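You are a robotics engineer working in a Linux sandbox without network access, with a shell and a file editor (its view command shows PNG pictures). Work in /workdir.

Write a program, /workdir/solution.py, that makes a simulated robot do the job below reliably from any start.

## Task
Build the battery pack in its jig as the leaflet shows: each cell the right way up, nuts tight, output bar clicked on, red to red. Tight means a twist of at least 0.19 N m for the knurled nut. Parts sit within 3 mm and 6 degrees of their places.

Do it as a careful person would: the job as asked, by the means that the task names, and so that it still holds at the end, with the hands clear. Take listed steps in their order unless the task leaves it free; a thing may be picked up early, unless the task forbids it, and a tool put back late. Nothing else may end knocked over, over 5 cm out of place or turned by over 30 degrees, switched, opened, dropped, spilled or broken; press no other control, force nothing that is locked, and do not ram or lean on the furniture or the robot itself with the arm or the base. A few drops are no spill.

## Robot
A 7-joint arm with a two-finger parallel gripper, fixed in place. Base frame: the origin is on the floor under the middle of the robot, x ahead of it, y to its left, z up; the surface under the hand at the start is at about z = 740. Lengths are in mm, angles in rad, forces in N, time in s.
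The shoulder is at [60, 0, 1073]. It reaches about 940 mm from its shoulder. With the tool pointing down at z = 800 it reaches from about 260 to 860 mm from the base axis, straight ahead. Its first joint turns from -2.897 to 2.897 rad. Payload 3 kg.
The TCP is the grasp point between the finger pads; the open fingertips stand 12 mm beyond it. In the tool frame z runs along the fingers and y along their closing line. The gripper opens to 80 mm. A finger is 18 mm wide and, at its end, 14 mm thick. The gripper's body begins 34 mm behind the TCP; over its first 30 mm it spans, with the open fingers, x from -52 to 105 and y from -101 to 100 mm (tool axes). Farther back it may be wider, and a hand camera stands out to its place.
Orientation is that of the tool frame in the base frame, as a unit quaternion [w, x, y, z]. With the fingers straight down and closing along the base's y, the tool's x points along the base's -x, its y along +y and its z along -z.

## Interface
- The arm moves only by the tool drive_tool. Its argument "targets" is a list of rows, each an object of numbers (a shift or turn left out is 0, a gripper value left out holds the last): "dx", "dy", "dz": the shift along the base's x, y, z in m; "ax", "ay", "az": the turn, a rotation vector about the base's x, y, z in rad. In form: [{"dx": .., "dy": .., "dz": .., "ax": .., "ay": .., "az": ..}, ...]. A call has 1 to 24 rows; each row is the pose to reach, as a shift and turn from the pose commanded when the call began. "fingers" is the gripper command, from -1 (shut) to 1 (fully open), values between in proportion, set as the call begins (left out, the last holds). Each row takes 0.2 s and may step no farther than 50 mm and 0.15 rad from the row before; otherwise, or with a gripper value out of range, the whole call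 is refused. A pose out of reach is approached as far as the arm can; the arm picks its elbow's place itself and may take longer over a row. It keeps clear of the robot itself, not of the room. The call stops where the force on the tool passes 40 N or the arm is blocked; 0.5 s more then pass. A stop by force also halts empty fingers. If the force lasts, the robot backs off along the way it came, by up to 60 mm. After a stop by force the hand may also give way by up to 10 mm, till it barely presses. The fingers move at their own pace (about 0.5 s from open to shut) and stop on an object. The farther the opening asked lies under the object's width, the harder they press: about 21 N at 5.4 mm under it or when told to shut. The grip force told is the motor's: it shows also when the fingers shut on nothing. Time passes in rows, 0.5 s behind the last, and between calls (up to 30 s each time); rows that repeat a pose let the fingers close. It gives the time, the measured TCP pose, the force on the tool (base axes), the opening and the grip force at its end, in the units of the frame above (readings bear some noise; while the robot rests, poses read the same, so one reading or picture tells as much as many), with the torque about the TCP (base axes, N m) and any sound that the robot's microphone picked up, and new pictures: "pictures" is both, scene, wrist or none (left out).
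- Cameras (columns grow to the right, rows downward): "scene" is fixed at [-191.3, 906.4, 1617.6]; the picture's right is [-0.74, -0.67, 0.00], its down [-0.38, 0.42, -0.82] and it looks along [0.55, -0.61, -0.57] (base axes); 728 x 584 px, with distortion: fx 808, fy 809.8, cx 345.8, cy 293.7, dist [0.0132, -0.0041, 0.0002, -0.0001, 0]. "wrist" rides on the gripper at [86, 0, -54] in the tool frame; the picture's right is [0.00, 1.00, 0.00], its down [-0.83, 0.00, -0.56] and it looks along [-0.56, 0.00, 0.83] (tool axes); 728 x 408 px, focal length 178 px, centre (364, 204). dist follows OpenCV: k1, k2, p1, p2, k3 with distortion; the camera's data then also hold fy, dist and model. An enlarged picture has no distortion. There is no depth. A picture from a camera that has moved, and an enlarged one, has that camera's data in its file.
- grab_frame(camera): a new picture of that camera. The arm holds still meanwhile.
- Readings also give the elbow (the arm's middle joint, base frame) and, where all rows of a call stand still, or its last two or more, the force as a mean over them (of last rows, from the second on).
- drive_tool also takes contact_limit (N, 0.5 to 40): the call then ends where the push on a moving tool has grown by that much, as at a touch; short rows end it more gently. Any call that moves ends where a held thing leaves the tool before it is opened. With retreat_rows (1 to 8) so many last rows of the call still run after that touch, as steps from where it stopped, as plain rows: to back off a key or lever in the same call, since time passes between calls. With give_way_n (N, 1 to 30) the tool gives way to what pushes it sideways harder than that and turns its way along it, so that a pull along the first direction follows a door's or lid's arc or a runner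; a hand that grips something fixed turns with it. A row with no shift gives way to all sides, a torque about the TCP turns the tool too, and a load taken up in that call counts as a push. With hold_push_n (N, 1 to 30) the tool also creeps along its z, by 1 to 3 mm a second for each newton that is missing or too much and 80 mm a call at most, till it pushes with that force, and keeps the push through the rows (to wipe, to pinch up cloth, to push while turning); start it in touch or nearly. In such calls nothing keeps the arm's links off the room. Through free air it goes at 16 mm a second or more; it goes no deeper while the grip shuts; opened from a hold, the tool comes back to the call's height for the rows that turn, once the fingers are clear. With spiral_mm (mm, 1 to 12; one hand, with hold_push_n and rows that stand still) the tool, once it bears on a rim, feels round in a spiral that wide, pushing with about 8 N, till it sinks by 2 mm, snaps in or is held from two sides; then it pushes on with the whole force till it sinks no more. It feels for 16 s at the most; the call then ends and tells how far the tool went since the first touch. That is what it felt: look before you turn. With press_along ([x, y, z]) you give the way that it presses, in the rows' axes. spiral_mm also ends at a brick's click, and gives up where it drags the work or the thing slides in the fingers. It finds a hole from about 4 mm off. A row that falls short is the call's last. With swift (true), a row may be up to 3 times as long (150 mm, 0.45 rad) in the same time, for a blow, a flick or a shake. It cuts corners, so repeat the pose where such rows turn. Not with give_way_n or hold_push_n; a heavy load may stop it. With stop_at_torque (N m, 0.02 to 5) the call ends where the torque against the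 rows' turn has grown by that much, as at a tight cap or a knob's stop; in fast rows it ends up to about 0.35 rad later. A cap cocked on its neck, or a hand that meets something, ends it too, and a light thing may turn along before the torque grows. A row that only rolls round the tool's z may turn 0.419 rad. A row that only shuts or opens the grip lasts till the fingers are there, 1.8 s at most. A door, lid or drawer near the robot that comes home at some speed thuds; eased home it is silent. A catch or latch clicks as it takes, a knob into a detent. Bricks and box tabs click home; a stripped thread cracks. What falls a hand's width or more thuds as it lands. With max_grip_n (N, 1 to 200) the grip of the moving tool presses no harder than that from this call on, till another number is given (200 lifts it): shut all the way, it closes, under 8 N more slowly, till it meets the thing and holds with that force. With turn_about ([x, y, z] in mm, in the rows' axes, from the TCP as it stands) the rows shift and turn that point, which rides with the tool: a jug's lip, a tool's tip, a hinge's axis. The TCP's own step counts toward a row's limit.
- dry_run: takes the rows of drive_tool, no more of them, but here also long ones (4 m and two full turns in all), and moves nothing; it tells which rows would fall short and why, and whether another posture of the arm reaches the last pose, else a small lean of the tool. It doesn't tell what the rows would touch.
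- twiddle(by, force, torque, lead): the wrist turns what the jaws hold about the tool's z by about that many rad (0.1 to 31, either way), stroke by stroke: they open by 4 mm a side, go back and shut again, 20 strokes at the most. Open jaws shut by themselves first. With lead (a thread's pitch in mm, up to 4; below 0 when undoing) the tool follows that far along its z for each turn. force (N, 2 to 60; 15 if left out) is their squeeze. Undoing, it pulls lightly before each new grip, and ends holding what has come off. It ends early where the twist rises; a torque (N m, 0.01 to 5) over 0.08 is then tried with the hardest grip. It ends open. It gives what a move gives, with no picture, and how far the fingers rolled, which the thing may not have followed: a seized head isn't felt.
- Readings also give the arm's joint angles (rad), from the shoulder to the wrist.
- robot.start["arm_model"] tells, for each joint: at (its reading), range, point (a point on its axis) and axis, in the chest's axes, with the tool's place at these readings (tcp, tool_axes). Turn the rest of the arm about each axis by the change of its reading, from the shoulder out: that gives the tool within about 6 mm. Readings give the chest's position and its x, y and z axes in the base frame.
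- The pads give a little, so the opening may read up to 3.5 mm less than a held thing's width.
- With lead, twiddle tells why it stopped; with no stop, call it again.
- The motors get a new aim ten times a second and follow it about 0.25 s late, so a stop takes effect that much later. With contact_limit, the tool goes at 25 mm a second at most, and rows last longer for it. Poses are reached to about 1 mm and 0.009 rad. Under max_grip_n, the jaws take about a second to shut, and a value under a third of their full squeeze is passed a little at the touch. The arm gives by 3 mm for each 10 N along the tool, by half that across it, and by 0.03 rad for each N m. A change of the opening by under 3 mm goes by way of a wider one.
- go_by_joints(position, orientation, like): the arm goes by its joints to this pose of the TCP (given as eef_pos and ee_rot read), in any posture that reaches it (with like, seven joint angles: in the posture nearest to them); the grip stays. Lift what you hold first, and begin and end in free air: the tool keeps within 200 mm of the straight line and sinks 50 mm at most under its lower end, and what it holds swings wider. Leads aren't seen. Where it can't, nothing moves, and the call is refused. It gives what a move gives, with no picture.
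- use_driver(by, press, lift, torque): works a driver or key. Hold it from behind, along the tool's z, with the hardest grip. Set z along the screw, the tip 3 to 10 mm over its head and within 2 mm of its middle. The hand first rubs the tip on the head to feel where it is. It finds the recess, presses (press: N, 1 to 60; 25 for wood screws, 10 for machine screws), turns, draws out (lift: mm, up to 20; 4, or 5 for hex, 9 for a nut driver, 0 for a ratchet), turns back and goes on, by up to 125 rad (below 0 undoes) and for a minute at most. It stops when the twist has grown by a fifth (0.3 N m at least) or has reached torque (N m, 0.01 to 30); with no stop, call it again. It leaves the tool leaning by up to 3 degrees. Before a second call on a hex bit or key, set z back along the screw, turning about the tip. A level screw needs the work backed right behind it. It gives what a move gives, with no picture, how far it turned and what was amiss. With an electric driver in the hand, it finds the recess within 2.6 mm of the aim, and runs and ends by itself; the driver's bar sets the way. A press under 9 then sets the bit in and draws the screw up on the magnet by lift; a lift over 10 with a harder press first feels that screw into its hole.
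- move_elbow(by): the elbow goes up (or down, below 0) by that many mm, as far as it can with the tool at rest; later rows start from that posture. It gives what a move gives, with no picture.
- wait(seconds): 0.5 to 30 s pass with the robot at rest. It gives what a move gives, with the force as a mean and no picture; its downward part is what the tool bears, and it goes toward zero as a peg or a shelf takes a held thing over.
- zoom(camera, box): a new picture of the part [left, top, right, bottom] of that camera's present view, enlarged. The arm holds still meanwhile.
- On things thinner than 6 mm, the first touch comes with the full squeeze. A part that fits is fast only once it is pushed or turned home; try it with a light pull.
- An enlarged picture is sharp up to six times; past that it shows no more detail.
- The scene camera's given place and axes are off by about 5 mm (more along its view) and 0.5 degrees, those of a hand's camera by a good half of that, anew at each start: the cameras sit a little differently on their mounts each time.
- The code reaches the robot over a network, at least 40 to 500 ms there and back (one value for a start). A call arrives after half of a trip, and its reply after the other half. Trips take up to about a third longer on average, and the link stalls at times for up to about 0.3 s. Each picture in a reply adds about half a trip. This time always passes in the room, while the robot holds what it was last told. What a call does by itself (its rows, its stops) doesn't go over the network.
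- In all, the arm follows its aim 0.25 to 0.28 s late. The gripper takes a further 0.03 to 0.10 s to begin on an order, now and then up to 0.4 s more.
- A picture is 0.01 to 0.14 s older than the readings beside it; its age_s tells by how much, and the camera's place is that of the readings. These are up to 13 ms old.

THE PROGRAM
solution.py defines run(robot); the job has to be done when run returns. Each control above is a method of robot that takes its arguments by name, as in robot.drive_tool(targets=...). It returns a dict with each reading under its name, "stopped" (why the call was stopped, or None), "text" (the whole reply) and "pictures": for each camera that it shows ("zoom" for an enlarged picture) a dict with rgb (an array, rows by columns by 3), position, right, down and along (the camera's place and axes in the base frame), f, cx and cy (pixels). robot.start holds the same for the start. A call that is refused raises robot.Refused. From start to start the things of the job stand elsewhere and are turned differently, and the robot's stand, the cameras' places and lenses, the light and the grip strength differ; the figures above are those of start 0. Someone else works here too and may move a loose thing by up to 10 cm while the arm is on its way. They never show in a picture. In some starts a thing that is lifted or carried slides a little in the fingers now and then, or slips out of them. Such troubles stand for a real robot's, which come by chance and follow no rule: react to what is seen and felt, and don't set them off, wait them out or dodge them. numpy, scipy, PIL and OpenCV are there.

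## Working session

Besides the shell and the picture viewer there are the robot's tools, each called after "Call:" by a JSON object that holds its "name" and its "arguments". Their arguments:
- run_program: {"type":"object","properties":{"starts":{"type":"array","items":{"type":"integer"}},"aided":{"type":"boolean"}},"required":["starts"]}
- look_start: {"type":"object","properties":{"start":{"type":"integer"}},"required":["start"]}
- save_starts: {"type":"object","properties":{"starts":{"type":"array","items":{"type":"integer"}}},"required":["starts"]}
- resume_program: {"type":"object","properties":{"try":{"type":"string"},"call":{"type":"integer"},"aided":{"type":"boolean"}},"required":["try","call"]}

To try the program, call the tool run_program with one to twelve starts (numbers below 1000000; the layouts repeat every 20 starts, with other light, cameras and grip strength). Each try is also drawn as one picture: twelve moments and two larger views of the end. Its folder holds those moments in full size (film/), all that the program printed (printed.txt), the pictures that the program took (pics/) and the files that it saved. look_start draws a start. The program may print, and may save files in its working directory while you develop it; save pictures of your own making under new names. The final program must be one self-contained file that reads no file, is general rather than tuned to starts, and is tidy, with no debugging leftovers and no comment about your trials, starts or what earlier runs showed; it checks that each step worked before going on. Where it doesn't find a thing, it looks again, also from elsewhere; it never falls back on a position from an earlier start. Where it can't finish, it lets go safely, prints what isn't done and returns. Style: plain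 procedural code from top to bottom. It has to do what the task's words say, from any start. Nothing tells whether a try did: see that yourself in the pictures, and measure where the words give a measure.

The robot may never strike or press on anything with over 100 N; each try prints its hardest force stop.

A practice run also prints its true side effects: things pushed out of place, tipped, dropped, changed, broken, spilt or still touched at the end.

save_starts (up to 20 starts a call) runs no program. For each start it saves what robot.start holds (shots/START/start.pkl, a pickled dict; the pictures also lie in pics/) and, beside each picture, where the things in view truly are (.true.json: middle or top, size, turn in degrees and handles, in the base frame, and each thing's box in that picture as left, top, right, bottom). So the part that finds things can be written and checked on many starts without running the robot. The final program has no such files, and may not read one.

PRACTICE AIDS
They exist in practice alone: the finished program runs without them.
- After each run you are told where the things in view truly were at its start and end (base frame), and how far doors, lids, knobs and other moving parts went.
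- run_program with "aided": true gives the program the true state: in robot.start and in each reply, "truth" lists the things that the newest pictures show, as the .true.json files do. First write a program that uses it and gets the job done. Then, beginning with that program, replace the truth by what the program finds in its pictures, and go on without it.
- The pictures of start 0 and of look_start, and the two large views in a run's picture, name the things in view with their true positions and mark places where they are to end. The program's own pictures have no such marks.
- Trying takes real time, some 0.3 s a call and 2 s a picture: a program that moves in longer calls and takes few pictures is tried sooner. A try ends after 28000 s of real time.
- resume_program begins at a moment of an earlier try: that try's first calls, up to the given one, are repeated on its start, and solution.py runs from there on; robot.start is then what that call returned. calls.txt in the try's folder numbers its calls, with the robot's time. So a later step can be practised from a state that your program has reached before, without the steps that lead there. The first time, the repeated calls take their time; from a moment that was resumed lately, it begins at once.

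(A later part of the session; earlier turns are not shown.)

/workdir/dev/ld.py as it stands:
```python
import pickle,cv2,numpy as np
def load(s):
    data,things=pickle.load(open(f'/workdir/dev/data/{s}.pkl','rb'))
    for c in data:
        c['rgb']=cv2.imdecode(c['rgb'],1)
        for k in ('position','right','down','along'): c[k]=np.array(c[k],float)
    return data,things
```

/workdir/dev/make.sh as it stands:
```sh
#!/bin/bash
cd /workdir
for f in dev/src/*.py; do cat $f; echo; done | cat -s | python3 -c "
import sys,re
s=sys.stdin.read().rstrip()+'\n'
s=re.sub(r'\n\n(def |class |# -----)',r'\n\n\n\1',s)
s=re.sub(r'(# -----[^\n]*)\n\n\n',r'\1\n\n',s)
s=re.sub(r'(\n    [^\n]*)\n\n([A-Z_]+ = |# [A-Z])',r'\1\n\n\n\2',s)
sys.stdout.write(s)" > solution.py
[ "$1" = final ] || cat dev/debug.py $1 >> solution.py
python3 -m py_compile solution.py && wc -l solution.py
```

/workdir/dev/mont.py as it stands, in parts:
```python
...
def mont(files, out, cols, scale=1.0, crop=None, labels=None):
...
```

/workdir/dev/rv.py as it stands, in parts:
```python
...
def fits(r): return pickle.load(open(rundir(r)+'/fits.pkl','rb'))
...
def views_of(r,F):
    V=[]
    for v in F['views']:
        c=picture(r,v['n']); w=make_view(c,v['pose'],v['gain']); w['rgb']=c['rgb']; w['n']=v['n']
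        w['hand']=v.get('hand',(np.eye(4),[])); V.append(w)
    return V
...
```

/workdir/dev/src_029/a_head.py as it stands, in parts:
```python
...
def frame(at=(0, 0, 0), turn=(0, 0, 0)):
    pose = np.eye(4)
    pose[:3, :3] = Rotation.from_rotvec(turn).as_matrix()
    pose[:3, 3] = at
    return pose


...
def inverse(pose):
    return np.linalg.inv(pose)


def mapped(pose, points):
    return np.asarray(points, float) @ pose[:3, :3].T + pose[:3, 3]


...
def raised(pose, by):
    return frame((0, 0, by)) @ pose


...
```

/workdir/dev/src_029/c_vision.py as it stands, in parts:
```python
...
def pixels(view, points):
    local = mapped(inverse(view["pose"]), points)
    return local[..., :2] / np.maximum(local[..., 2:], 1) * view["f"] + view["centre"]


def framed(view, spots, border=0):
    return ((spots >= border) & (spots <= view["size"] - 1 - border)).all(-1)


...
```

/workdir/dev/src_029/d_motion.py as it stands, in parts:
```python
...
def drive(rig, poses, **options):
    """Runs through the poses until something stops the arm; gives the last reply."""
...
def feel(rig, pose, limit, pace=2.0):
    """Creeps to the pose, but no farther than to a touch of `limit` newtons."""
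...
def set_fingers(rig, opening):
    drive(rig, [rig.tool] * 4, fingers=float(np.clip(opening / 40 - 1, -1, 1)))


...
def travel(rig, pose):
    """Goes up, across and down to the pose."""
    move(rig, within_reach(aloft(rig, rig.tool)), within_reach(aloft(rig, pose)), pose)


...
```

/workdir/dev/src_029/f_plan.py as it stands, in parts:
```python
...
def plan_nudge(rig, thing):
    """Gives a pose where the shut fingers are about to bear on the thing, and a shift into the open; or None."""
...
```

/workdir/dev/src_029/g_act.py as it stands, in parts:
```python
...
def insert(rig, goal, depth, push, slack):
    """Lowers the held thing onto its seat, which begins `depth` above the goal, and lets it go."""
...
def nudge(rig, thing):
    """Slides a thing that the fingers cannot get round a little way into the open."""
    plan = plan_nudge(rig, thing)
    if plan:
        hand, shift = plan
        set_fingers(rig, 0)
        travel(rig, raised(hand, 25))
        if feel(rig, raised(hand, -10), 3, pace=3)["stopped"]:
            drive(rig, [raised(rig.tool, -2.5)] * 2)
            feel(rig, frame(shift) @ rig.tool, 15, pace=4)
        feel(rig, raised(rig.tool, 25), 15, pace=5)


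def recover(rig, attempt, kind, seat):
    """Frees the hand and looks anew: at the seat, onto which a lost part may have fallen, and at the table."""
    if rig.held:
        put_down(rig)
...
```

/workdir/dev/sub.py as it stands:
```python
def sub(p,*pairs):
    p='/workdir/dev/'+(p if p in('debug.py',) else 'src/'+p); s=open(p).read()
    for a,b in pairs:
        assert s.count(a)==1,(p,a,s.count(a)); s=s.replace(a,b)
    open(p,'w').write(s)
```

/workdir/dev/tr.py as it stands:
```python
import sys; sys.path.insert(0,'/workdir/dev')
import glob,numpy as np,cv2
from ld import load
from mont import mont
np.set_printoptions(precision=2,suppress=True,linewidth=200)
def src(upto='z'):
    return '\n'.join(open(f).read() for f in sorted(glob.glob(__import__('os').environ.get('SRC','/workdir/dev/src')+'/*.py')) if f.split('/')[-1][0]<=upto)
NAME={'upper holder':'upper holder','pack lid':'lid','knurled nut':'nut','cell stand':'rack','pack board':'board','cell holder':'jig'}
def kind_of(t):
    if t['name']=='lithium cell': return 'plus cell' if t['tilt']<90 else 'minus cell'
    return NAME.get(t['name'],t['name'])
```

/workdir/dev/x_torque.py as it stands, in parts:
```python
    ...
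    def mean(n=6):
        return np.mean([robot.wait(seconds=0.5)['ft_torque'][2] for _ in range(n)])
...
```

View /workdir/dev/m1.png

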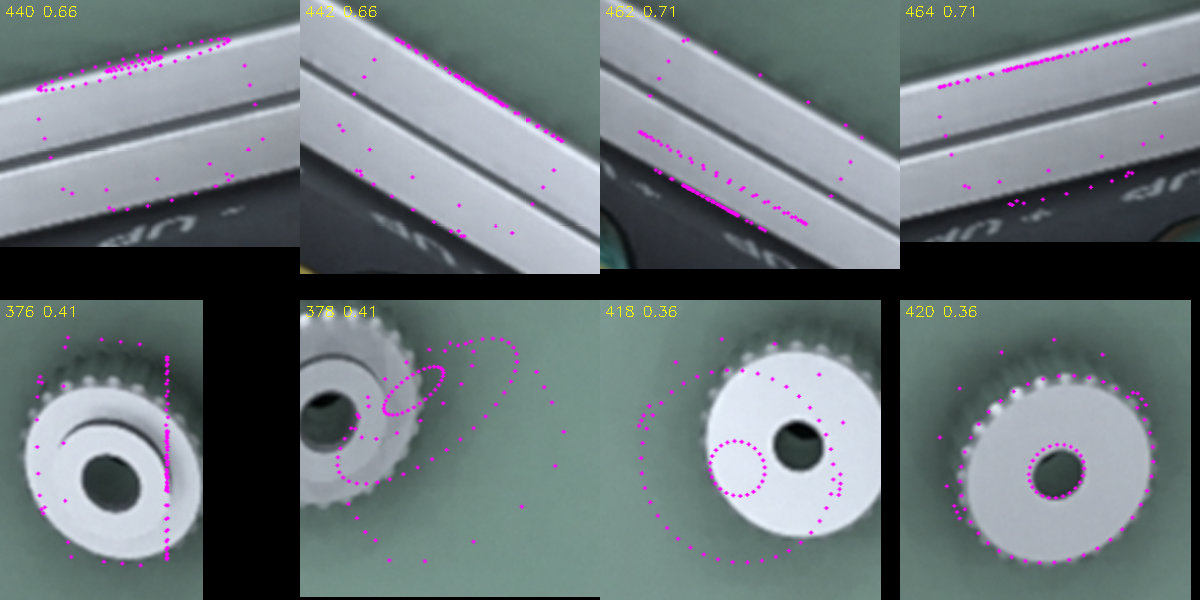

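```bash
cd /workdir; show(){ awk -v a="$2" -v b="$3" '{n=substr($1,2)+0} n>=a && n<=b' runs/029_start$1/log.txt | grep -av "  fit\|settled\|\] survey$\|\] pin_down [a-z ]*$\|\] plan_grasp [a-z ]*$\|^       \[\|\] look_in_hand$\|\] unwind\|\] plan_place [0-9]\|\] recover\|\] plan_nudge [a-z]" | cut -c1-${4:-170}; }; show 74 655 696 190 | grep -av "{} \[.*gap [78][09]"; echo; show 69 262 300 180 | grep -av "{} \[.*gap [78][09]" | grep -av survey
```

```text
[656 1584s]     . drive 11 {} [614.6, -141.3, 990.8] F [0.9, -1.0, 0.1] gap 37.4 
[657 1584s] pin_down -> (np.True_, '[593.8 -93.9 746.4] tilt 0.0 yaw 176.3 err [0.8 0.1 0.9] true tilt 0 yaw -4.0') (0.2s)
[657 1584s] plan_grasp -> at [-25.  -0.  19.] pitch 0 open 38 [618.8 -95.5 765.4] twist 6 lean 0 (1.2s)
[657 1584s]   seated False [  23.4 -164.   -85.8]
[657 1584s] pick output bar (array([[  1.,  -0.,  -0., -25.],
[658 1588s]     . drive 10 {} [619.5, -98.3, 805.3] F [-0.1, 0.0, -0.5] gap 37.4 
[659 1589s]     . drive 2 {} [617.9, -95.6, 806.3] F [0.1, 0.1, 0.2] gap 37.4 
[661 1591s]     . drive 4 {'fingers': -0.050000000000000044} [617.9, -95.6, 806.3] F [0.3, 0.5, -0.2] gap 37.4 
[662 1593s]     . drive 9 {'contact_limit': 5} [619.3, -93.7, 766.5] F [-0.1, 0.6, 0.5] gap 37.4 
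[663 1594s]     . drive 2 {} [617.8, -95.7, 765.1] F [0.1, 0.3, 0.0] gap 37.4 
[664 1596s]     . drive 2 {} [618.8, -95.5, 765.1] F [-0.2, 0.4, -0.2] gap 37.4 
[665 1597s]     . drive 4 {'fingers': -1.0} [618.8, -95.5, 765.1] F [-0.1, -0.5, -0.6] gap 25.4 
[666 1599s]     . drive 7 {'contact_limit': 20} [618.2, -95.6, 790.4] F [-0.2, -0.6, 0.1] gap 0.2 
[666 1599s] !! pick the output bar is not in the fingers
[667 1600s]     . drive 13 {} [620.5, -96.2, 802.6] F [0.7, 0.6, 2.8] gap 0.2 stopped in row 2: the held thing left the tool; the commanded pose is now the measured one
[667 1600s] !! recover the arm did not get there: stopped in row 2: the held thing left the tool; the commanded pose is now the measured one
[668 1604s]     . drive 13 {} [601.3, 30.1, 988.1] F [0.2, -0.4, -0.6] gap 0.2 
[670 1607s]     . drive 11 {} [593.7, 118.7, 990.8] F [-0.5, 0.4, 0.1] gap 0.2 
[671 1607s] pin_down -> (np.False_, '[570.7  25.5 859.5] tilt 130.3 yaw -87.6 err [-31.3 118.7  90.1] true tilt 0 yaw -4.0') (2.0s)
[672 1610s]     . drive 3 {} [593.8, 118.6, 990.8] F [-0.1, -0.3, -0.2] gap 0.2 
[673 1613s]     . go_by 0 {} [480.1, -271.6, 1079.8] F [0.2, 0.1, -0.5] gap 0.2 
[674 1616s]     . drive 4 {'fingers': 1.0} [479.1, -273.0, 1079.8] F [-0.3, 0.3, 0.0] gap 79.9 
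[685 1630s] survey -> leaflet [799.5  40.  740.2] tilt 0.0 yaw -2.6 ; rack [562.2 300.5 740.5] tilt 0.2 yaw 85.4 ; output bar [591.6 -93.7 746. ] tilt 0.1 yaw 176.2 err [0.6 0.2 0.5] true ti
[689 1639s] pin_down -> (np.True_, '[591.6 -93.6 746. ] tilt 0.0 yaw 176.3 err [0.6 0.4 0.5] true tilt 0 yaw -4.0') (0.2s)
[689 1639s] plan_grasp -> at [-0.  -0.  33.5] pitch 0 open 29 [591.6 -93.6 779.5] twist 96 lean 0 (1.1s)
[689 1639s]   seated False [  21.2 -163.7  -86.2]
[689 1639s] pick output bar (array([[ 0. ,  1. , -0. , -0. ],
[692 1648s]     . drive 4 {'fingers': -0.275} [591.9, -93.8, 819.4] F [-0.4, 0.4, -0.3] gap 28.7 
[693 1650s]     . drive 9 {'contact_limit': 5} [592.0, -93.6, 780.3] F [0.6, 0.2, 0.0] gap 28.7 
[694 1652s]     . drive 4 {'fingers': -1.0} [592.1, -93.6, 780.5] F [-0.5, -0.8, 1.0] gap 16.3 
[695 1654s]     . drive 7 {'contact_limit': 20} [591.7, -93.8, 807.1] F [0.4, -0.7, -0.6] gap 16.3 
[695 1654s] plan_place -> [570.5  70.1 866.7] twist -8 lean 0 (0.0s)
[695 1654s] insert 16 14 1.5
[696 1659s]     . drive 23 {} [569.5, 70.3, 898.7] F [-0.2, -1.7, -0.2] gap 16.3 

[265 512s] pin_down -> (np.True_, '[706.1  65.  740.8] tilt 0.0 yaw 76.4 err [0.1 0.  0.8] true tilt 0 yaw 76.0') (0.3s)
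[265 512s] plan_grasp -> None (10.4s)
[265 512s]   seated False [136.   -4.4 -65.1]
[265 512s] clear_way upper holder
[265 512s] plan_grasp -> None (9.4s)
[265 512s] nudge upper holder
[265 512s] plan_nudge -> ('[716.5  55.4 768.9] twist 0 lean 0', array([-35.36, -35.36,   0.  ])) (1.2s)
[266 535s]     . drive 4 {'fingers': -1.0} [739.1, 23.3, 987.3] F [0.5, 0.0, -0.4] gap 0.0 
[267 538s]     . drive 11 {} [716.8, 53.1, 793.6] F [-0.3, -0.3, -0.1] gap 0.0 
[268 541s]     . drive 13 {'contact_limit': 3} [714.9, 56.4, 765.4] F [-0.6, -0.1, 0.6] gap 0.0 stopped in row 12: the force on the tool changed by as much as was asked; the comman
[269 542s]     . drive 2 {} [715.2, 56.5, 765.4] F [-0.6, -1.4, 5.5] gap 0.0 
[270 545s]     . drive 14 {'contact_limit': 15} [689.4, 33.0, 767.9] F [-0.8, 1.1, 3.5] gap 0.0 stopped in row 12: the force on the tool changed by as much as was asked; the comman
[271 547s]     . drive 7 {'contact_limit': 15} [690.6, 32.5, 792.5] F [0.4, -0.8, 0.2] gap 0.0 
[271 547s] pick upper holder
[271 547s] !! pick the hand cannot get at the upper holder
[272 550s]     . drive 11 {} [604.3, 28.5, 989.3] F [-1.2, -0.2, 0.1] gap 0.0 
[274 553s]     . drive 11 {} [592.1, 116.4, 990.4] F [-0.9, -1.0, 0.3] gap 0.0 
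[275 553s] pin_down -> (np.False_, '[568.6  68.9 807.7] tilt 4.0 yaw 89.9 err [-117.8   27.    67.7] true tilt 0 yaw 75.0') (0.4s)
[276 555s]     . drive 3 {} [592.1, 116.4, 990.4] F [0.1, 0.1, -0.7] gap 0.0 
[277 557s]     . go_by 0 {} [479.7, -271.4, 1080.2] F [0.1, -0.1, 0.1] gap 0.0 
[278 560s]     . drive 4 {'fingers': 1.0} [479.4, -271.9, 1080.2] F [-0.6, -0.5, -0.7] gap 80.1 
[293 590s] pin_down -> (np.True_, '[687.5  41.1 740.2] tilt 0.0 yaw 75.3 err [ 0.5 -0.9  0.2] true tilt 0 yaw 75.0') (0.2s)
[293 590s] plan_grasp -> at [-0.   0.  25.8] pitch 0 open 68 [687.5  41.1 766. ] twist 162 lean 0 (1.7s)
[293 590s]   seated False [117.4 -28.3 -65.7]
[293 590s] pick upper holder (array([[-0. , -1. , -0. , -0. ],
[298 605s]     . drive 4 {'fingers': 0.7} [686.6, 41.6, 806.5] F [-0.4, -0.1, -0.4] gap 67.9 
[299 608s]     . drive 9 {'contact_limit': 5} [687.3, 40.3, 767.5] F [-0.1, -0.2, 0.0] gap 67.9 
[300 609s]     . drive 4 {'fingers': -1.0} [687.4, 40.3, 767.6] F [0.1, -0.1, 0.1] gap 55.2 
```

```bash
cd /workdir; export OMP_NUM_THREADS=1; python3 - <<'E'
import sys; sys.path.insert(0,'/workdir/dev')
from sub import sub
sub('g_act.py',
('''    plan = plan_nudge(rig, thing)
    if plan:
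        hand, shift = plan
        set_fingers(rig, 0)
        travel(rig, raised(hand, 25))
        if feel(rig, raised(hand, -10), 3, pace=3)["stopped"]:
            drive(rig, [raised(rig.tool, -2.5)] * 2)
            feel(rig, frame(shift) @ rig.tool, 15, pace=4)
        feel(rig, raised(rig.tool, 25), 15, pace=5)
''','''    plan = plan_nudge(rig, thing)
    if not plan:
        rig.doubted.append(thing["pose"])
        return
    hand, shift = plan
    set_fingers(rig, 0)
    travel(rig, raised(hand, 25))
    if feel(rig, raised(hand, -10), 3, pace=3)["stopped"]:
        drive(rig, [raised(rig.tool, -2.5)] * 2)
        feel(rig, frame(shift) @ rig.tool, 15, pace=4)
    else:
        rig.doubted.append(thing["pose"])
    feel(rig, raised(rig.tool, 25), 15, pace=5)
'''))
E
cd dev; cat > t_leaf.py <<'E'
from rv import *
ims=[];lab=[]
for r in sys.argv[1:]:
    F=max((F for F in fits(r) if F['who']=='find_leaflet' and F['views'][-1]['n']<40),key=lambda F:F['agree']); V=views_of(r,F)
    u,w=np.meshgrid(np.linspace(210,-210,420),np.linspace(1,0,304)); P=mapped(F['pose'],np.stack([150*w,u,265*w],-1))
    v=max(V,key=lambda v:framed(v,pixels(v,P)).mean()); px=pixels(v,P).astype(np.float32)
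    ims.append(cv2.remap(v['rgb'][...,::-1].astype(np.uint8),px,None,cv2.INTER_CUBIC)); lab.append(r[-2:])
mont(ims,'/workdir/dev/m1.png',3,1.0,labels=lab)
E
python3 t_leaf.py 029_start61 029_start63 029_start66 029_start67 029_start69 029_start70 029_start73 029_start74 029_start77; ls ../shots | tr '\n' ' '; ls ../pics | head -5
```

```text
0 1 10 11 12 13 14 15 16 17 18 19 2 3 4 5 6 7 8 9 
```

View /workdir/dev/m1.png

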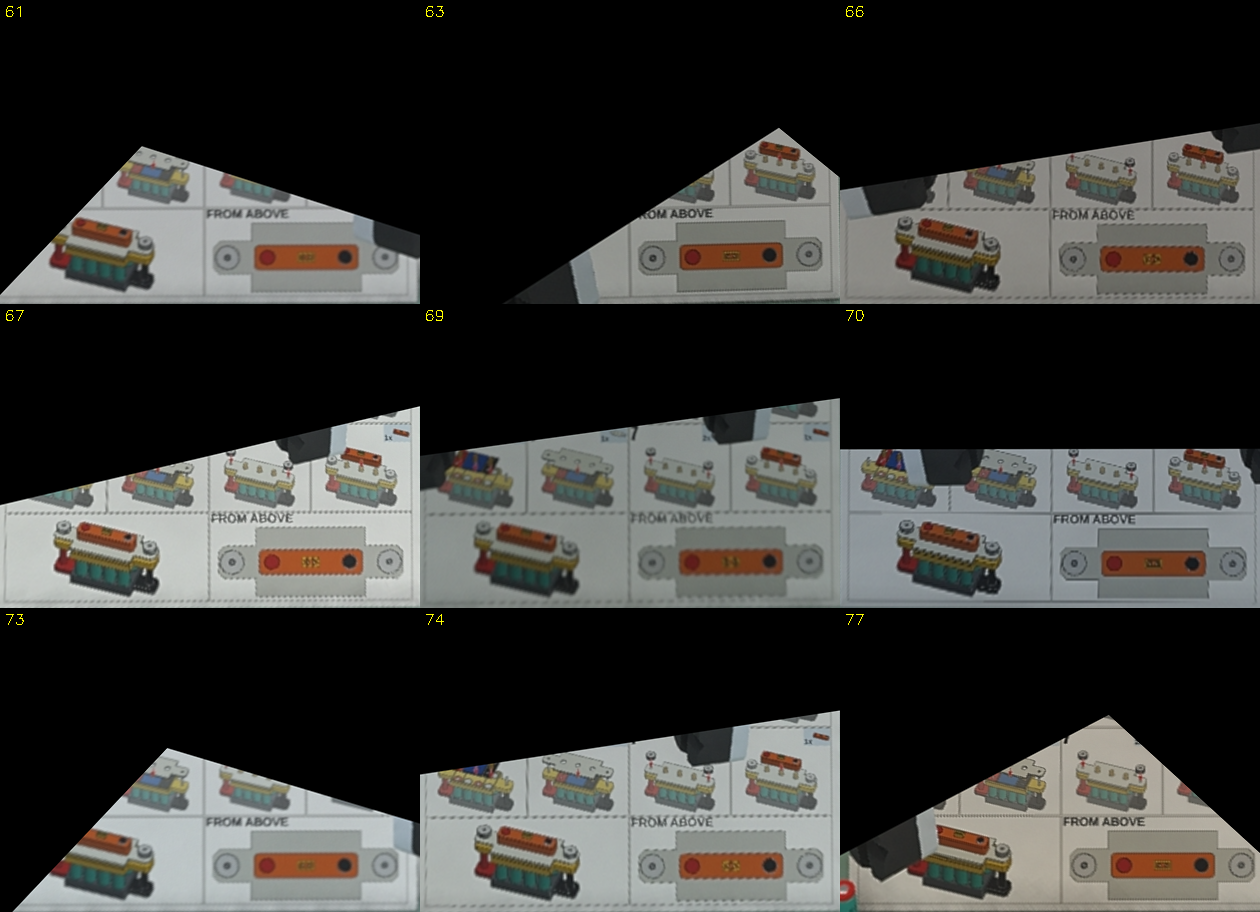

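```bash
cd /workdir/dev; export OMP_NUM_THREADS=1; cat > t_lab.py <<'E'
from rv import *
ims=[];lab=[]
for r in sys.argv[1:]:
    Fs=[F for F in fits(r) if F['who']=='calibrate'][-5:]
    u,w=np.meshgrid(np.linspace(62,-62,250),np.linspace(32,0,64)); out=[]
    for side in (1,):
        best_=None
        for F in Fs:
            eye=mapped(inverse(F['pose']),F['views'][0]['pose'][:3,3])
            if best_ is None or side*eye[1]/np.linalg.norm(eye)>best_[0]: best_=(side*eye[1]/np.linalg.norm(eye),F)
        F=best_[1]; v=views_of(r,F)[0]; P=mapped(F['pose'],np.stack([u*side,36*side+0*u,w],-1))
        im=cv2.remap(v['rgb'][...,::-1].astype(np.uint8),pixels(v,P).astype(np.float32),None,cv2.INTER_CUBIC); out.append(np.clip(im*(110/np.median(im)),0,255).astype(np.uint8))
    ims.append(np.vstack(out)); lab.append(r[-2:])
mont(ims,'/workdir/dev/m1.png',5,1.0,labels=lab)
E
python3 t_lab.py $(cd ../runs; ls -d 028_start* 029_start* | grep -v png); cat x_leaf.py | head -30; ls ../runs/00[2-6]* | head -20
```

```text
def build(rig, steps):
    find_jig(rig)
    leaf = next(t for t in rig.things if t['kind'] == 'leaflet')['pose']
    for k, y in enumerate((100, -100)):
        spot = mapped(leaf, [75, y, 130]); ahead = np.degrees(np.arctan2(leaf[1, 0], leaf[0, 0]))
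        move(rig, within_reach(raised(rig.tool, 0)), within_reach(hand_pose(spot - leaf[:3, 0] * 230 + 120 * UP, ahead, 25)))
        lens = {"pose": rig.tool @ rig.lens, "f": rig.focal, "centre": np.array([364, 204])}
        u = pixels(lens, spot)
        for j, dv in enumerate((-35, 35)):
            p = rig.robot.zoom(camera='wrist', box=[int(u[0] - 75), int(max(0, u[1] + dv - 42)), int(u[0] + 75), int(max(0, u[1] + dv - 42) + 84)])['pictures']['zoom']
            cv2.imwrite(f'leaf{k}{j}.png', p['rgb'][..., ::-1])
../runs/002_start0:
calls.txt
film.png
pics
printed.txt
solution.py

../runs/003_start0:
calls.txt
film.png
printed.txt
solution.py

../runs/004_start0:
calls.txt
film.png
log.pkl
printed.txt
solution.py
```

View /workdir/dev/m1.png

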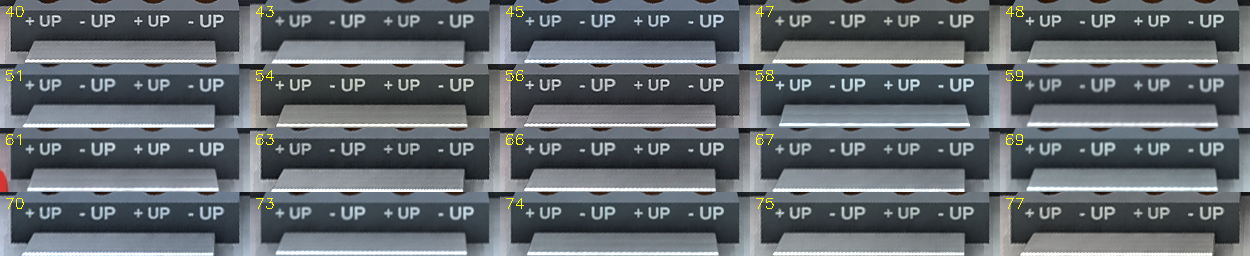

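```bash
cd /workdir; dev/make.sh final; cp solution.py dev/final_030.py; grep -nE "open\(|pickle|truth|debug|TODO|start [0-9]|trial|run [0-9]" solution.py; awk 'length>120' solution.py | wc -l; grep -n "print(" solution.py; grep -c "^#" solution.py; grep -n "^ *#" solution.py | cut -c1-140; python3 -c "import time;t=time.time();import solution;print(time.time()-t)"
```

```text
1478 solution.py
0
1340:            print(f"Trying again: {setback}.")
1403:            print(f"Trying again: {setback}.")
1428:            print(f"Trying again: {setback}.")
1462:            print(f"The hand is not clear yet: {setback}.")
1475:        print("The battery pack is built.")
1477:        print(f"Stopped: {trouble}. Not done: {', '.join(steps)}.")
13
22:# ---------------------------------------------------------------- geometry
97:# ---------------------------------------------------------------- shapes of the things
296:# Spots at the red end of the things that have one.
301:# What lies on the table: kind, count, usual height over the table, and by how many degrees it may be tipped.
322:# ---------------------------------------------------------------- finding things in pictures
324:# Colour once the picture is balanced on the table, tolerance in tint, tolerance in brightness.
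562:# ---------------------------------------------------------------- moving the arm
710:# ---------------------------------------------------------------- looking
974:# ---------------------------------------------------------------- choosing where the hand goes
981:# Ways to hold each part: the width, the spot between the pads, the headings, how far the TCP may
982:# stay behind that spot, and how much the grip is disliked.
1135:# ---------------------------------------------------------------- handling the parts
1409:# ---------------------------------------------------------------- the job
0.8676819801330566
```

Call:
{"name": "run_program", "arguments": {"starts": [100,102,104,105,108,111,112,116,118,119,101,113]}}

```text
start 100: the program ran to its end; ended at 2219 s after 613 calls; force stops 0; side effects: none; picture: runs/030_start100/film.png
truly, at the start (base frame, mm): lithium cell middle [608.0, 538.0, 775.0], turned 73.0 degrees; lithium cell middle [549.0, 345.0, 780.0], turned -89.0 degrees; lithium cell middle [492.0, 392.0, 780.0], turned -89.0 degrees; lithium cell middle [547.0, 439.0, 780.0], turned -89.0 degrees; lithium cell middle [493.0, 298.0, 780.0], turned -89.0 degrees; lithium cell middle [548.0, 392.0, 780.0], turned -89.0 degrees; lithium cell middle [493.0, 345.0, 780.0], turned -89.0 degrees; lithium cell middle [549.0, 298.0, 780.0], turned -89.0 degrees; upper holder middle [734.0, 342.0, 749.0], turned -79.0 degrees; red bus bar middle [465.0, -223.0, 753.0], turned -58.0 degrees; blue bus bar middle [460.0, -35.0, 753.0], turned -131.0 degrees; black bus bar middle [592.0, -176.0, 759.0], turned -81.0 degrees; pack lid middle [727.0, -155.0, 756.0], turned -81.0 degrees; knurled nut middle [666.0, -215.0,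 753.0], turned -81.0 degrees; knurled nut middle [629.0, -308.0, 751.0], turned 20.0 degrees; output bar middle [650.0, -114.0, 760.0], turned -81.0 degrees
truly, at the end (base frame, mm): lithium cell middle [599.0, 80.0, 785.0], turned -101.0 degrees; lithium cell middle [641.0, 80.0, 785.0], turned -116.0 degrees; lithium cell middle [600.0, 161.0, 785.0], turned -109.0 degrees; lithium cell middle [599.0, 107.0, 785.0], turned -113.0 degrees; lithium cell middle [599.0, 134.0, 785.0], turned -112.0 degrees; upper holder middle [620.0, 120.0, 815.0], turned -90.0 degrees; pack lid middle [620.0, 120.0, 829.0], turned -91.0 degrees; knurled nut middle [621.0, 202.0, 839.0], turned -173.0 degrees; knurled nut middle [619.0, 38.0, 839.0], turned 173.0 degrees; output bar middle [620.0, 120.0, 847.0], turned -90.0 degrees; cell holder middle [620.0, 120.0, 796.0], turned -91.0 degrees; cell stand middle [520.0, 369.0, 749.0], turned -89.0 degrees; leaflet middle [950.0, 144.0, 873.0], turned -92.0 degrees; pack board middle [659.0, -171.0, 747.0], turned -81.0 degrees
Trying again: the upper holder is no longer where it was.
Trying again: the hand cannot get at the upper holder.
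Trying again: the hand cannot get at the nut.
The battery pack is built.

start 102: the program ran to its end; ended at 1485 s after 642 calls; force stops 0; side effects: none; picture: runs/030_start102/film.png
truly, at the start (base frame, mm): lithium cell middle [617.0, 459.0, 775.0], turned -32.0 degrees; lithium cell middle [648.0, 302.0, 780.0], turned -90.0 degrees; lithium cell middle [592.0, 349.0, 780.0], turned -90.0 degrees; lithium cell middle [648.0, 396.0, 780.0], turned -90.0 degrees; lithium cell middle [528.0, 139.0, 775.0], turned -46.0 degrees; lithium cell middle [648.0, 349.0, 780.0], turned -90.0 degrees; lithium cell middle [592.0, 302.0, 780.0], turned -90.0 degrees; lithium cell middle [648.0, 255.0, 780.0], turned -90.0 degrees; upper holder middle [837.0, 371.0, 749.0], turned -4.0 degrees; red bus bar middle [552.0, -317.0, 757.0], turned -104.0 degrees; blue bus bar middle [576.0, -94.0, 759.0], turned 3.0 degrees; black bus bar middle [532.0, -201.0, 759.0], turned 73.0 degrees; pack lid middle [718.0, -203.0, 756.0], turned -99.0 degrees; knurled nut middle [641.0, -242.0, 753.0], turned -99.0 degrees; knurled nut middle [819.0, -256.0, 747.0], turned 17.0 degrees; output bar middle [658.0, -140.0, 760.0], turned -99.0 degrees
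truly, at the end (base frame, mm): upper holder middle [620.0, 70.0, 815.0], turned 91.0 degrees; pack lid middle [620.0, 70.0, 829.0], turned -90.0 degrees; knurled nut middle [621.0, -12.0, 839.0], turned -152.0 degrees; knurled nut middle [620.0, 152.0, 840.0], turned 98.0 degrees; output bar middle [620.0, 70.0, 847.0], turned -90.0 degrees; cell holder middle [620.0, 70.0, 796.0], turned -90.0 degrees; cell stand middle [620.0, 325.0, 749.0], turned -90.0 degrees; pack board middle [648.0, -196.0, 747.0], turned -99.0 degrees; leaflet middle [955.0, 48.0, 873.0], turned -90.0 degrees
Trying again: the minus cell is not in the fingers.
Trying again: the lid is not in the fingers.
Trying again: the lid is not in the fingers.
The battery pack is built.

start 104: the program ran to its end; ended at 1372 s after 544 calls; force stops 0; side effects: none; picture: runs/030_start104/film.png
truly, at the start (base frame, mm): lithium cell middle [430.0, 462.0, 775.0], turned -56.0 degrees; lithium cell middle [661.0, 352.0, 780.0], turned -92.0 degrees; lithium cell middle [607.0, 400.0, 780.0], turned -92.0 degrees; lithium cell middle [664.0, 446.0, 780.0], turned -92.0 degrees; lithium cell middle [547.0, 166.0, 775.0], turned -50.0 degrees; lithium cell middle [663.0, 399.0, 780.0], turned -92.0 degrees; lithium cell middle [605.0, 353.0, 780.0], turned -92.0 degrees; lithium cell middle [659.0, 305.0, 780.0], turned -92.0 degrees; upper holder middle [758.0, 251.0, 749.0], turned -89.0 degrees; red bus bar middle [468.0, -162.0, 753.0], turned 23.0 degrees; blue bus bar middle [441.0, -14.0, 753.0], turned 103.0 degrees; black bus bar middle [634.0, -194.0, 759.0], turned -100.0 degrees; pack lid middle [764.0, -176.0, 756.0], turned -90.0 degrees; knurled nut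 middle [694.0, -226.0, 753.0], turned -90.0 degrees; knurled nut middle [672.0, -270.0, 753.0], turned -69.0 degrees; output bar middle [694.0, -123.0, 760.0], turned -90.0 degrees
truly, at the end (base frame, mm): lithium cell middle [599.0, 79.0, 785.0], turned -98.0 degrees; upper holder middle [620.0, 120.0, 815.0], turned -91.0 degrees; pack lid middle [619.0, 120.0, 829.0], turned -91.0 degrees; knurled nut middle [621.0, 202.0, 839.0], turned -173.0 degrees; knurled nut middle [619.0, 38.0, 839.0], turned -38.0 degrees; output bar middle [620.0, 120.0, 847.0], turned -90.0 degrees; cell holder middle [620.0, 120.0, 796.0], turned -91.0 degrees; leaflet middle [908.0, 188.0, 873.0], turned -90.0 degrees; cell stand middle [634.0, 376.0, 749.0], turned -92.0 degrees; pack board middle [695.0, -183.0, 747.0], turned -89.0 degrees
The battery pack is built.

start 105: the program ran to its end; ended at 1240 s after 510 calls; force stops 0; side effects: none; picture: runs/030_start105/film.png
truly, at the start (base frame, mm): lithium cell middle [466.0, 386.0, 775.0], turned -120.0 degrees; lithium cell middle [633.0, 346.0, 780.0], turned -90.0 degrees; lithium cell middle [578.0, 393.0, 780.0], turned -90.0 degrees; lithium cell middle [634.0, 440.0, 780.0], turned -90.0 degrees; lithium cell middle [444.0, 265.0, 775.0], turned -119.0 degrees; lithium cell middle [634.0, 393.0, 780.0], turned -90.0 degrees; lithium cell middle [577.0, 346.0, 780.0], turned -90.0 degrees; lithium cell middle [633.0, 299.0, 780.0], turned -90.0 degrees; upper holder middle [734.0, 383.0, 749.0], turned 73.0 degrees; red bus bar middle [548.0, -222.0, 757.0], turned 86.0 degrees; blue bus bar middle [608.0, -63.0, 759.0], turned 177.0 degrees; black bus bar middle [497.0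, -135.0, 753.0], turned -44.0 degrees; pack lid middle [763.0, -159.0, 756.0], turned -97.0 degrees; knurled nut middle [687.0, -200.0, 753.0], turned -97.0 degrees; knurled nut middle [647.0, -249.0, 753.0], turned -100.0 degrees; output bar middle [695.0, -51.0, 760.0], turned -110.0 degrees
truly, at the end (base frame, mm): upper holder middle [620.0, 120.0, 815.0], turned 90.0 degrees; pack lid middle [620.0, 120.0, 829.0], turned -91.0 degrees; knurled nut middle [621.0, 202.0, 839.0], turned 142.0 degrees; knurled nut middle [619.0, 38.0, 839.0], turned -39.0 degrees; output bar middle [620.0, 120.0, 847.0], turned -90.0 degrees; cell holder middle [620.0, 120.0, 796.0], turned -91.0 degrees; cell stand middle [606.0, 369.0, 749.0], turned -90.0 degrees; leaflet middle [955.0, 192.0, 873.0], turned -87.0 degrees; pack board middle [693.0, -156.0, 747.0], turned -97.0 degrees
Trying again: the plus cell is not in the fingers.
Trying again: the arm did not get there: stopped in row 2: the held thing left the tool; the commanded pose is now the measured one.
The battery pack is built.

start 108: the program ran to its end; ended at 1623 s after 568 calls; force stops 0; side effects: none; picture: runs/030_start108/film.png
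truly, at the start (base frame, mm): lithium cell middle [522.0, 285.0, 775.0], turned 2.0 degrees; lithium cell middle [710.0, 321.0, 780.0], turned -90.0 degrees; lithium cell middle [654.0, 368.0, 780.0], turned -90.0 degrees; lithium cell middle [710.0, 415.0, 780.0], turned -90.0 degrees; lithium cell middle [576.0, 208.0, 775.0], turned 12.0 degrees; lithium cell middle [710.0, 368.0, 780.0], turned -90.0 degrees; lithium cell middle [654.0, 321.0, 780.0], turned -90.0 degrees; lithium cell middle [710.0, 274.0, 780.0], turned -90.0 degrees; upper holder middle [795.0, 300.0, 749.0], turned -90.0 degrees; red bus bar middle [650.0, -331.0, 758.0], turned 135.0 degrees; blue bus bar middle [655.0, -98.0, 759.0], turned 10.0 degrees; black bus bar middle [636.0, -188.0, 759.0], turned 116.0 degrees; pack lid middle [793.0, -193.0, 756.0], turned -91.0 degrees; knurled nut middle [711.0, -230.0, 753.0], turned 88.0 degrees; knurled nut middle [813.0, -359.0, 747.0], turned -40.0 degrees; output bar middle [724.0, -139.0, 760.0], turned -91.0 degrees
truly, at the end (base frame, mm): upper holder middle [670.0, 70.0, 815.0], turned -91.0 degrees; pack lid middle [671.0, 70.0, 829.0], turned -91.0 degrees; knurled nut middle [669.0, -12.0, 839.0], turned 35.0 degrees; knurled nut middle [671.0, 152.0, 839.0], turned -27.0 degrees; output bar middle [670.0, 70.0, 847.0], turned -90.0 degrees; cell holder middle [670.0, 70.0, 796.0], turned -91.0 degrees; leaflet middle [983.0, 140.0, 873.0], turned -84.0 degrees; pack board middle [732.0, -192.0, 747.0], turned -89.0 degrees; cell stand middle [682.0, 345.0, 749.0], turned -90.0 degrees
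The battery pack is built.

start 111: the program ran to its end; ended at 1274 s after 507 calls; force stops 0; side effects: none; picture: runs/030_start111/film.png
truly, at the start (base frame, mm): lithium cell middle [461.0, 415.0, 775.0], turned 67.0 degrees; lithium cell middle [638.0, 424.0, 780.0], turned -88.0 degrees; lithium cell middle [580.0, 469.0, 780.0], turned -88.0 degrees; lithium cell middle [634.0, 518.0, 780.0], turned -88.0 degrees; lithium cell middle [521.0, 277.0, 775.0], turned 89.0 degrees; lithium cell middle [636.0, 471.0, 780.0], turned -88.0 degrees; lithium cell middle [582.0, 422.0, 780.0], turned -88.0 degrees; lithium cell middle [640.0, 377.0, 780.0], turned -88.0 degrees; upper holder middle [802.0, 480.0, 749.0], turned -8.0 degrees; red bus bar middle [486.0, -210.0, 759.0], turned -38.0 degrees; blue bus bar middle [443.0, -4.0, 757.0], turned 7.0 degrees; black bus bar middle [507.0, -87.0, 759.0], turned -114.0 degrees; pack lid middle [641.0, -126.0, 756.0], turned -91.0 degrees; knurled nut middle [570.0, -175.0, 753.0], turned -91.0 degrees; knurled nut middle [565.0, -261.0, 751.0], turned 70.0 degrees; output bar middle [752.0, 87.0, 755.0], turned 20.0 degrees
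truly, at the end (base frame, mm): lithium cell middle [599.0, 156.0, 785.0], turned -109.0 degrees; lithium cell middle [599.0, 129.0, 785.0], turned -115.0 degrees; lithium cell middle [599.0, 210.0, 785.0], turned 104.0 degrees; lithium cell middle [599.0, 183.0, 785.0], turned -97.0 degrees; upper holder middle [620.0, 170.0, 815.0], turned -90.0 degrees; pack lid middle [620.0, 170.0, 829.0], turned -90.0 degrees; knurled nut middle [620.0, 88.0, 839.0], turned -67.0 degrees; knurled nut middle [620.0, 252.0, 839.0], turned 130.0 degrees; output bar middle [620.0, 170.0, 847.0], turned -90.0 degrees; cell holder middle [620.0, 170.0, 796.0], turned -90.0 degrees; leaflet middle [953.0, 148.0, 873.0], turned -91.0 degrees; cell stand middle [609.0, 446.0, 749.0], turned -88.0 degrees; pack board middle [571.0, -130.0, 747.0], turned -91.0 degrees
The battery pack is built.

start 112: the program ran to its end; ended at 1254 s after 494 calls; force stops 0; side effects: none; picture: runs/030_start112/film.png
truly, at the start (base frame, mm): lithium cell middle [454.0, 456.0, 775.0], turned 100.0 degrees; lithium cell middle [648.0, 402.0, 780.0], turned -90.0 degrees; lithium cell middle [592.0, 449.0, 780.0], turned -90.0 degrees; lithium cell middle [648.0, 496.0, 780.0], turned -90.0 degrees; lithium cell middle [509.0, 301.0, 775.0], turned -105.0 degrees; lithium cell middle [772.0, 453.0, 775.0], turned -164.0 degrees; lithium cell middle [592.0, 402.0, 780.0], turned -90.0 degrees; lithium cell middle [648.0, 355.0, 780.0], turned -90.0 degrees; upper holder middle [761.0, 241.0, 749.0], turned 98.0 degrees; red bus bar middle [612.0, -192.0, 759.0], turned 163.0 degrees; blue bus bar middle [462.0, 43.0, 753.0], turned 178.0 degrees; black bus bar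 middle [564.0, -79.0, 757.0], turned -103.0 degrees; pack lid middle [761.0, -92.0, 756.0], turned -94.0 degrees; knurled nut middle [688.0, -137.0, 753.0], turned -94.0 degrees; knurled nut middle [634.0, -298.0, 747.0], turned -120.0 degrees; output bar middle [695.0, -35.0, 760.0], turned -94.0 degrees
truly, at the end (base frame, mm): upper holder middle [620.0, 170.0, 815.0], turned 90.0 degrees; pack lid middle [619.0, 170.0, 829.0], turned -90.0 degrees; knurled nut middle [619.0, 88.0, 839.0], turned -68.0 degrees; knurled nut middle [620.0, 252.0, 839.0], turned -176.0 degrees; output bar middle [620.0, 170.0, 847.0], turned -90.0 degrees; cell holder middle [620.0, 170.0, 796.0], turned -90.0 degrees; cell stand middle [620.0, 425.0, 749.0], turned -90.0 degrees; leaflet middle [946.0, 258.0, 873.0], turned -89.0 degrees; pack board middle [691.0, -93.0, 747.0], turned -94.0 degrees
The battery pack is built.

start 116: the program ran to its end; ended at 1803 s after 532 calls; force stops 0; side effects: none; picture: runs/030_start116/film.png
truly, at the start (base frame, mm): lithium cell middle [518.0, 564.0, 775.0], turned -112.0 degrees; lithium cell middle [575.0, 349.0, 780.0], turned -83.0 degrees; lithium cell middle [514.0, 389.0, 780.0], turned -83.0 degrees; lithium cell middle [564.0, 443.0, 780.0], turned -83.0 degrees; lithium cell middle [416.0, 226.0, 775.0], turned -139.0 degrees; lithium cell middle [570.0, 396.0, 780.0], turned -83.0 degrees; lithium cell middle [520.0, 342.0, 780.0], turned -83.0 degrees; lithium cell middle [581.0, 303.0, 780.0], turned -83.0 degrees; upper holder middle [711.0, 271.0, 749.0], turned -69.0 degrees; red bus bar middle [488.0, -275.0, 758.0], turned 108.0 degrees; blue bus bar middle [476.0, -86.0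, 758.0], turned -162.0 degrees; black bus bar middle [537.0, -154.0, 759.0], turned -86.0 degrees; pack lid middle [674.0, -145.0, 756.0], turned -86.0 degrees; knurled nut middle [572.0, -206.0, 753.0], turned 137.0 degrees; knurled nut middle [602.0, -364.0, 747.0], turned 32.0 degrees; output bar middle [600.0, -97.0, 760.0], turned -86.0 degrees
truly, at the end (base frame, mm): upper holder middle [570.0, 120.0, 815.0], turned -91.0 degrees; pack lid middle [569.0, 120.0, 829.0], turned -91.0 degrees; knurled nut middle [569.0, 38.0, 839.0], turned 165.0 degrees; knurled nut middle [571.0, 202.0, 839.0], turned -48.0 degrees; output bar middle [570.0, 120.0, 847.0], turned -90.0 degrees; cell holder middle [570.0, 120.0, 796.0], turned -91.0 degrees; cell stand middle [545.0, 369.0, 749.0], turned -83.0 degrees; leaflet middle [899.0, 112.0, 873.0], turned -89.0 degrees; pack board middle [604.0, -154.0, 747.0], turned -86.0 degrees
The battery pack is built.

start 118: the program ran to its end; ended at 1398 s after 557 calls; force stops 0; side effects: none; picture: runs/030_start118/film.png
truly, at the start (base frame, mm): lithium cell middle [726.0, 400.0, 775.0], turned -98.0 degrees; lithium cell middle [661.0, 234.0, 780.0], turned -105.0 degrees; lithium cell middle [619.0, 294.0, 780.0], turned -105.0 degrees; lithium cell middle [686.0, 325.0, 780.0], turned -105.0 degrees; lithium cell middle [473.0, 48.0, 775.0], turned -77.0 degrees; lithium cell middle [673.0, 279.0, 780.0], turned -105.0 degrees; lithium cell middle [607.0, 248.0, 780.0], turned -105.0 degrees; lithium cell middle [649.0, 188.0, 780.0], turned -105.0 degrees; upper holder middle [745.0, 30.0, 749.0], turned 82.0 degrees; red bus bar middle [520.0, -412.0, 753.0], turned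 -25.0 degrees; blue bus bar middle [513.0, -115.0, 757.0], turned -34.0 degrees; black bus bar middle [582.0, -235.0, 759.0], turned -91.0 degrees; pack lid middle [719.0, -237.0, 756.0], turned -91.0 degrees; knurled nut middle [616.0, -304.0, 753.0], turned 55.0 degrees; knurled nut middle [719.0, -438.0, 747.0], turned 8.0 degrees; output bar middle [649.0, -183.0, 760.0], turned -91.0 degrees
truly, at the end (base frame, mm): upper holder middle [620.0, 20.0, 815.0], turned -90.0 degrees; pack lid middle [620.0, 20.0, 829.0], turned -90.0 degrees; knurled nut middle [620.0, -62.0, 839.0], turned 72.0 degrees; knurled nut middle [621.0, 102.0, 839.0], turned -60.0 degrees; output bar middle [620.0, 20.0, 847.0], turned -90.0 degrees; cell holder middle [620.0, 20.0, 796.0], turned -90.0 degrees; cell stand middle [641.0, 264.0, 749.0], turned -105.0 degrees; pack board middle [649.0, -241.0, 747.0], turned -91.0 degrees; leaflet middle [951.0, 123.0, 873.0], turned -88.0 degrees
The battery pack is built.

start 119: the program ran to its end; ended at 1273 s after 533 calls; force stops 0; side effects: none; picture: runs/030_start119/film.png
truly, at the start (base frame, mm): lithium cell middle [399.0, 324.0, 775.0], turned -91.0 degrees; lithium cell middle [714.0, 284.0, 775.0], turned 62.0 degrees; lithium cell middle [592.0, 348.0, 780.0], turned -90.0 degrees; lithium cell middle [648.0, 395.0, 780.0], turned -90.0 degrees; lithium cell middle [519.0, 191.0, 775.0], turned 136.0 degrees; lithium cell middle [648.0, 348.0, 780.0], turned -90.0 degrees; lithium cell middle [592.0, 301.0, 780.0], turned -90.0 degrees; lithium cell middle [648.0, 254.0, 780.0], turned -90.0 degrees; upper holder middle [734.0, 156.0, 749.0], turned -94.0 degrees; red bus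 bar middle [533.0, -386.0, 753.0], turned -9.0 degrees; blue bus bar middle [443.0, -13.0, 753.0], turned -119.0 degrees; black bus bar middle [473.0, -135.0, 753.0], turned -92.0 degrees; pack lid middle [757.0, -190.0, 756.0], turned -89.0 degrees; knurled nut middle [679.0, -256.0, 753.0], turned 103.0 degrees; knurled nut middle [674.0, -372.0, 747.0], turned -14.0 degrees; output bar middle [671.0, -119.0, 760.0], turned -111.0 degrees
truly, at the end (base frame, mm): lithium cell middle [598.0, 29.0, 785.0], turned -84.0 degrees; upper holder middle [620.0, 70.0, 815.0], turned -90.0 degrees; pack lid middle [620.0, 70.0, 829.0], turned -91.0 degrees; knurled nut middle [619.0, -12.0, 839.0], turned 124.0 degrees; knurled nut middle [621.0, 152.0, 839.0], turned -80.0 degrees; output bar middle [620.0, 70.0, 847.0], turned -90.0 degrees; cell holder middle [620.0, 70.0, 796.0], turned -91.0 degrees; cell stand middle [620.0, 325.0, 749.0], turned -90.0 degrees; leaflet middle [940.0, 49.0, 873.0], turned -85.0 degrees; pack board middle [687.0, -196.0, 747.0], turned -89.0 degrees
Trying again: the red bus bar is no longer where it was.
The battery pack is built.

start 101: the program ran to its end; ended at 1247 s after 507 calls; force stops 0; side effects: none; picture: runs/030_start101/film.png
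truly, at the start (base frame, mm): lithium cell middle [525.0, 381.0, 775.0], turned 167.0 degrees; lithium cell middle [707.0, 315.0, 780.0], turned -87.0 degrees; lithium cell middle [649.0, 359.0, 780.0], turned -87.0 degrees; lithium cell middle [703.0, 409.0, 780.0], turned -87.0 degrees; lithium cell middle [582.0, 110.0, 775.0], turned 140.0 degrees; lithium cell middle [705.0, 362.0, 780.0], turned -87.0 degrees; lithium cell middle [651.0, 312.0, 780.0], turned -87.0 degrees; lithium cell middle [710.0, 268.0, 780.0], turned -87.0 degrees; upper holder middle [822.0, 149.0, 749.0], turned -104.0 degrees; red bus bar middle [670.0, -291.0, 759.0], turned -89.0 degrees; blue bus bar middle [477.0, 8.0, 753.0], turned -143.0 degrees; black bus bar middle [669.0, -226.0, 759.0], turned -89.0 degrees; pack lid middle [805.0, -222.0, 756.0], turned -89.0 degrees; knurled nut middle [688.0, -337.0, 753.0], turned 58.0 degrees; knurled nut middle [800.0, -359.0, 751.0], turned 169.0 degrees; output bar middle [737.0, -157.0, 760.0], turned 93.0 degrees
truly, at the end (base frame, mm): upper holder middle [670.0, 70.0, 815.0], turned -91.0 degrees; pack lid middle [670.0, 70.0, 829.0], turned -91.0 degrees; knurled nut middle [669.0, -12.0, 839.0], turned 78.0 degrees; knurled nut middle [671.0, 152.0, 839.0], turned -117.0 degrees; output bar middle [670.0, 70.0, 847.0], turned -90.0 degrees; cell holder middle [670.0, 70.0, 796.0], turned -90.0 degrees; cell stand middle [678.0, 337.0, 749.0], turned -87.0 degrees; leaflet middle [1014.0, 14.0, 873.0], turned -91.0 degrees; pack board middle [736.0, -229.0, 747.0], turned -88.0 degrees
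The battery pack is built.

start 113: the program ran to its end; ended at 1536 s after 558 calls; force stops 0; side effects: none; picture: runs/030_start113/film.png
truly, at the start (base frame, mm): lithium cell middle [577.0, 402.0, 775.0], turned 139.0 degrees; lithium cell middle [755.0, 233.0, 775.0], turned -117.0 degrees; lithium cell middle [642.0, 399.0, 780.0], turned -90.0 degrees; lithium cell middle [698.0, 446.0, 780.0], turned -90.0 degrees; lithium cell middle [566.0, 251.0, 775.0], turned 156.0 degrees; lithium cell middle [698.0, 399.0, 780.0], turned -90.0 degrees; lithium cell middle [642.0, 352.0, 780.0], turned -90.0 degrees; lithium cell middle [698.0, 305.0, 780.0], turned -90.0 degrees; upper holder middle [675.0, 562.0, 749.0], turned -172.0 degrees; red bus bar middle [465.0, -267.0, 753.0], turned 37.0 degrees; blue bus bar middle [461.0, 9.0, 753.0], turned -147.0 degrees; black bus bar middle [678.0, -140.0, 759.0], turned -17.0 degrees; pack lid middle [817.0, -165.0, 756.0], turned -93.0 degrees; knurled nut middle [745.0, -212.0, 753.0], turned -93.0 degrees; knurled nut middle [700.0, -295.0, 751.0], turned -145.0 degrees; output bar middle [750.0, -109.0, 760.0], turned -93.0 degrees
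truly, at the end (base frame, mm): upper holder middle [670.0, 120.0, 815.0], turned -91.0 degrees; pack lid middle [670.0, 121.0, 829.0], turned -91.0 degrees; knurled nut middle [671.0, 202.0, 839.0], turned -170.0 degrees; knurled nut middle [669.0, 38.0, 839.0], turned -11.0 degrees; output bar middle [670.0, 120.0, 847.0], turned -90.0 degrees; cell holder middle [670.0, 120.0, 796.0], turned -91.0 degrees; cell stand middle [670.0, 375.0, 749.0], turned -90.0 degrees; leaflet middle [1003.0, 42.0, 873.0], turned -92.0 degrees; pack board middle [747.0, -167.0, 747.0], turned -93.0 degrees
Trying again: the minus cell is not in the fingers.
Trying again: the nut is not in the fingers.
The battery pack is built.
```

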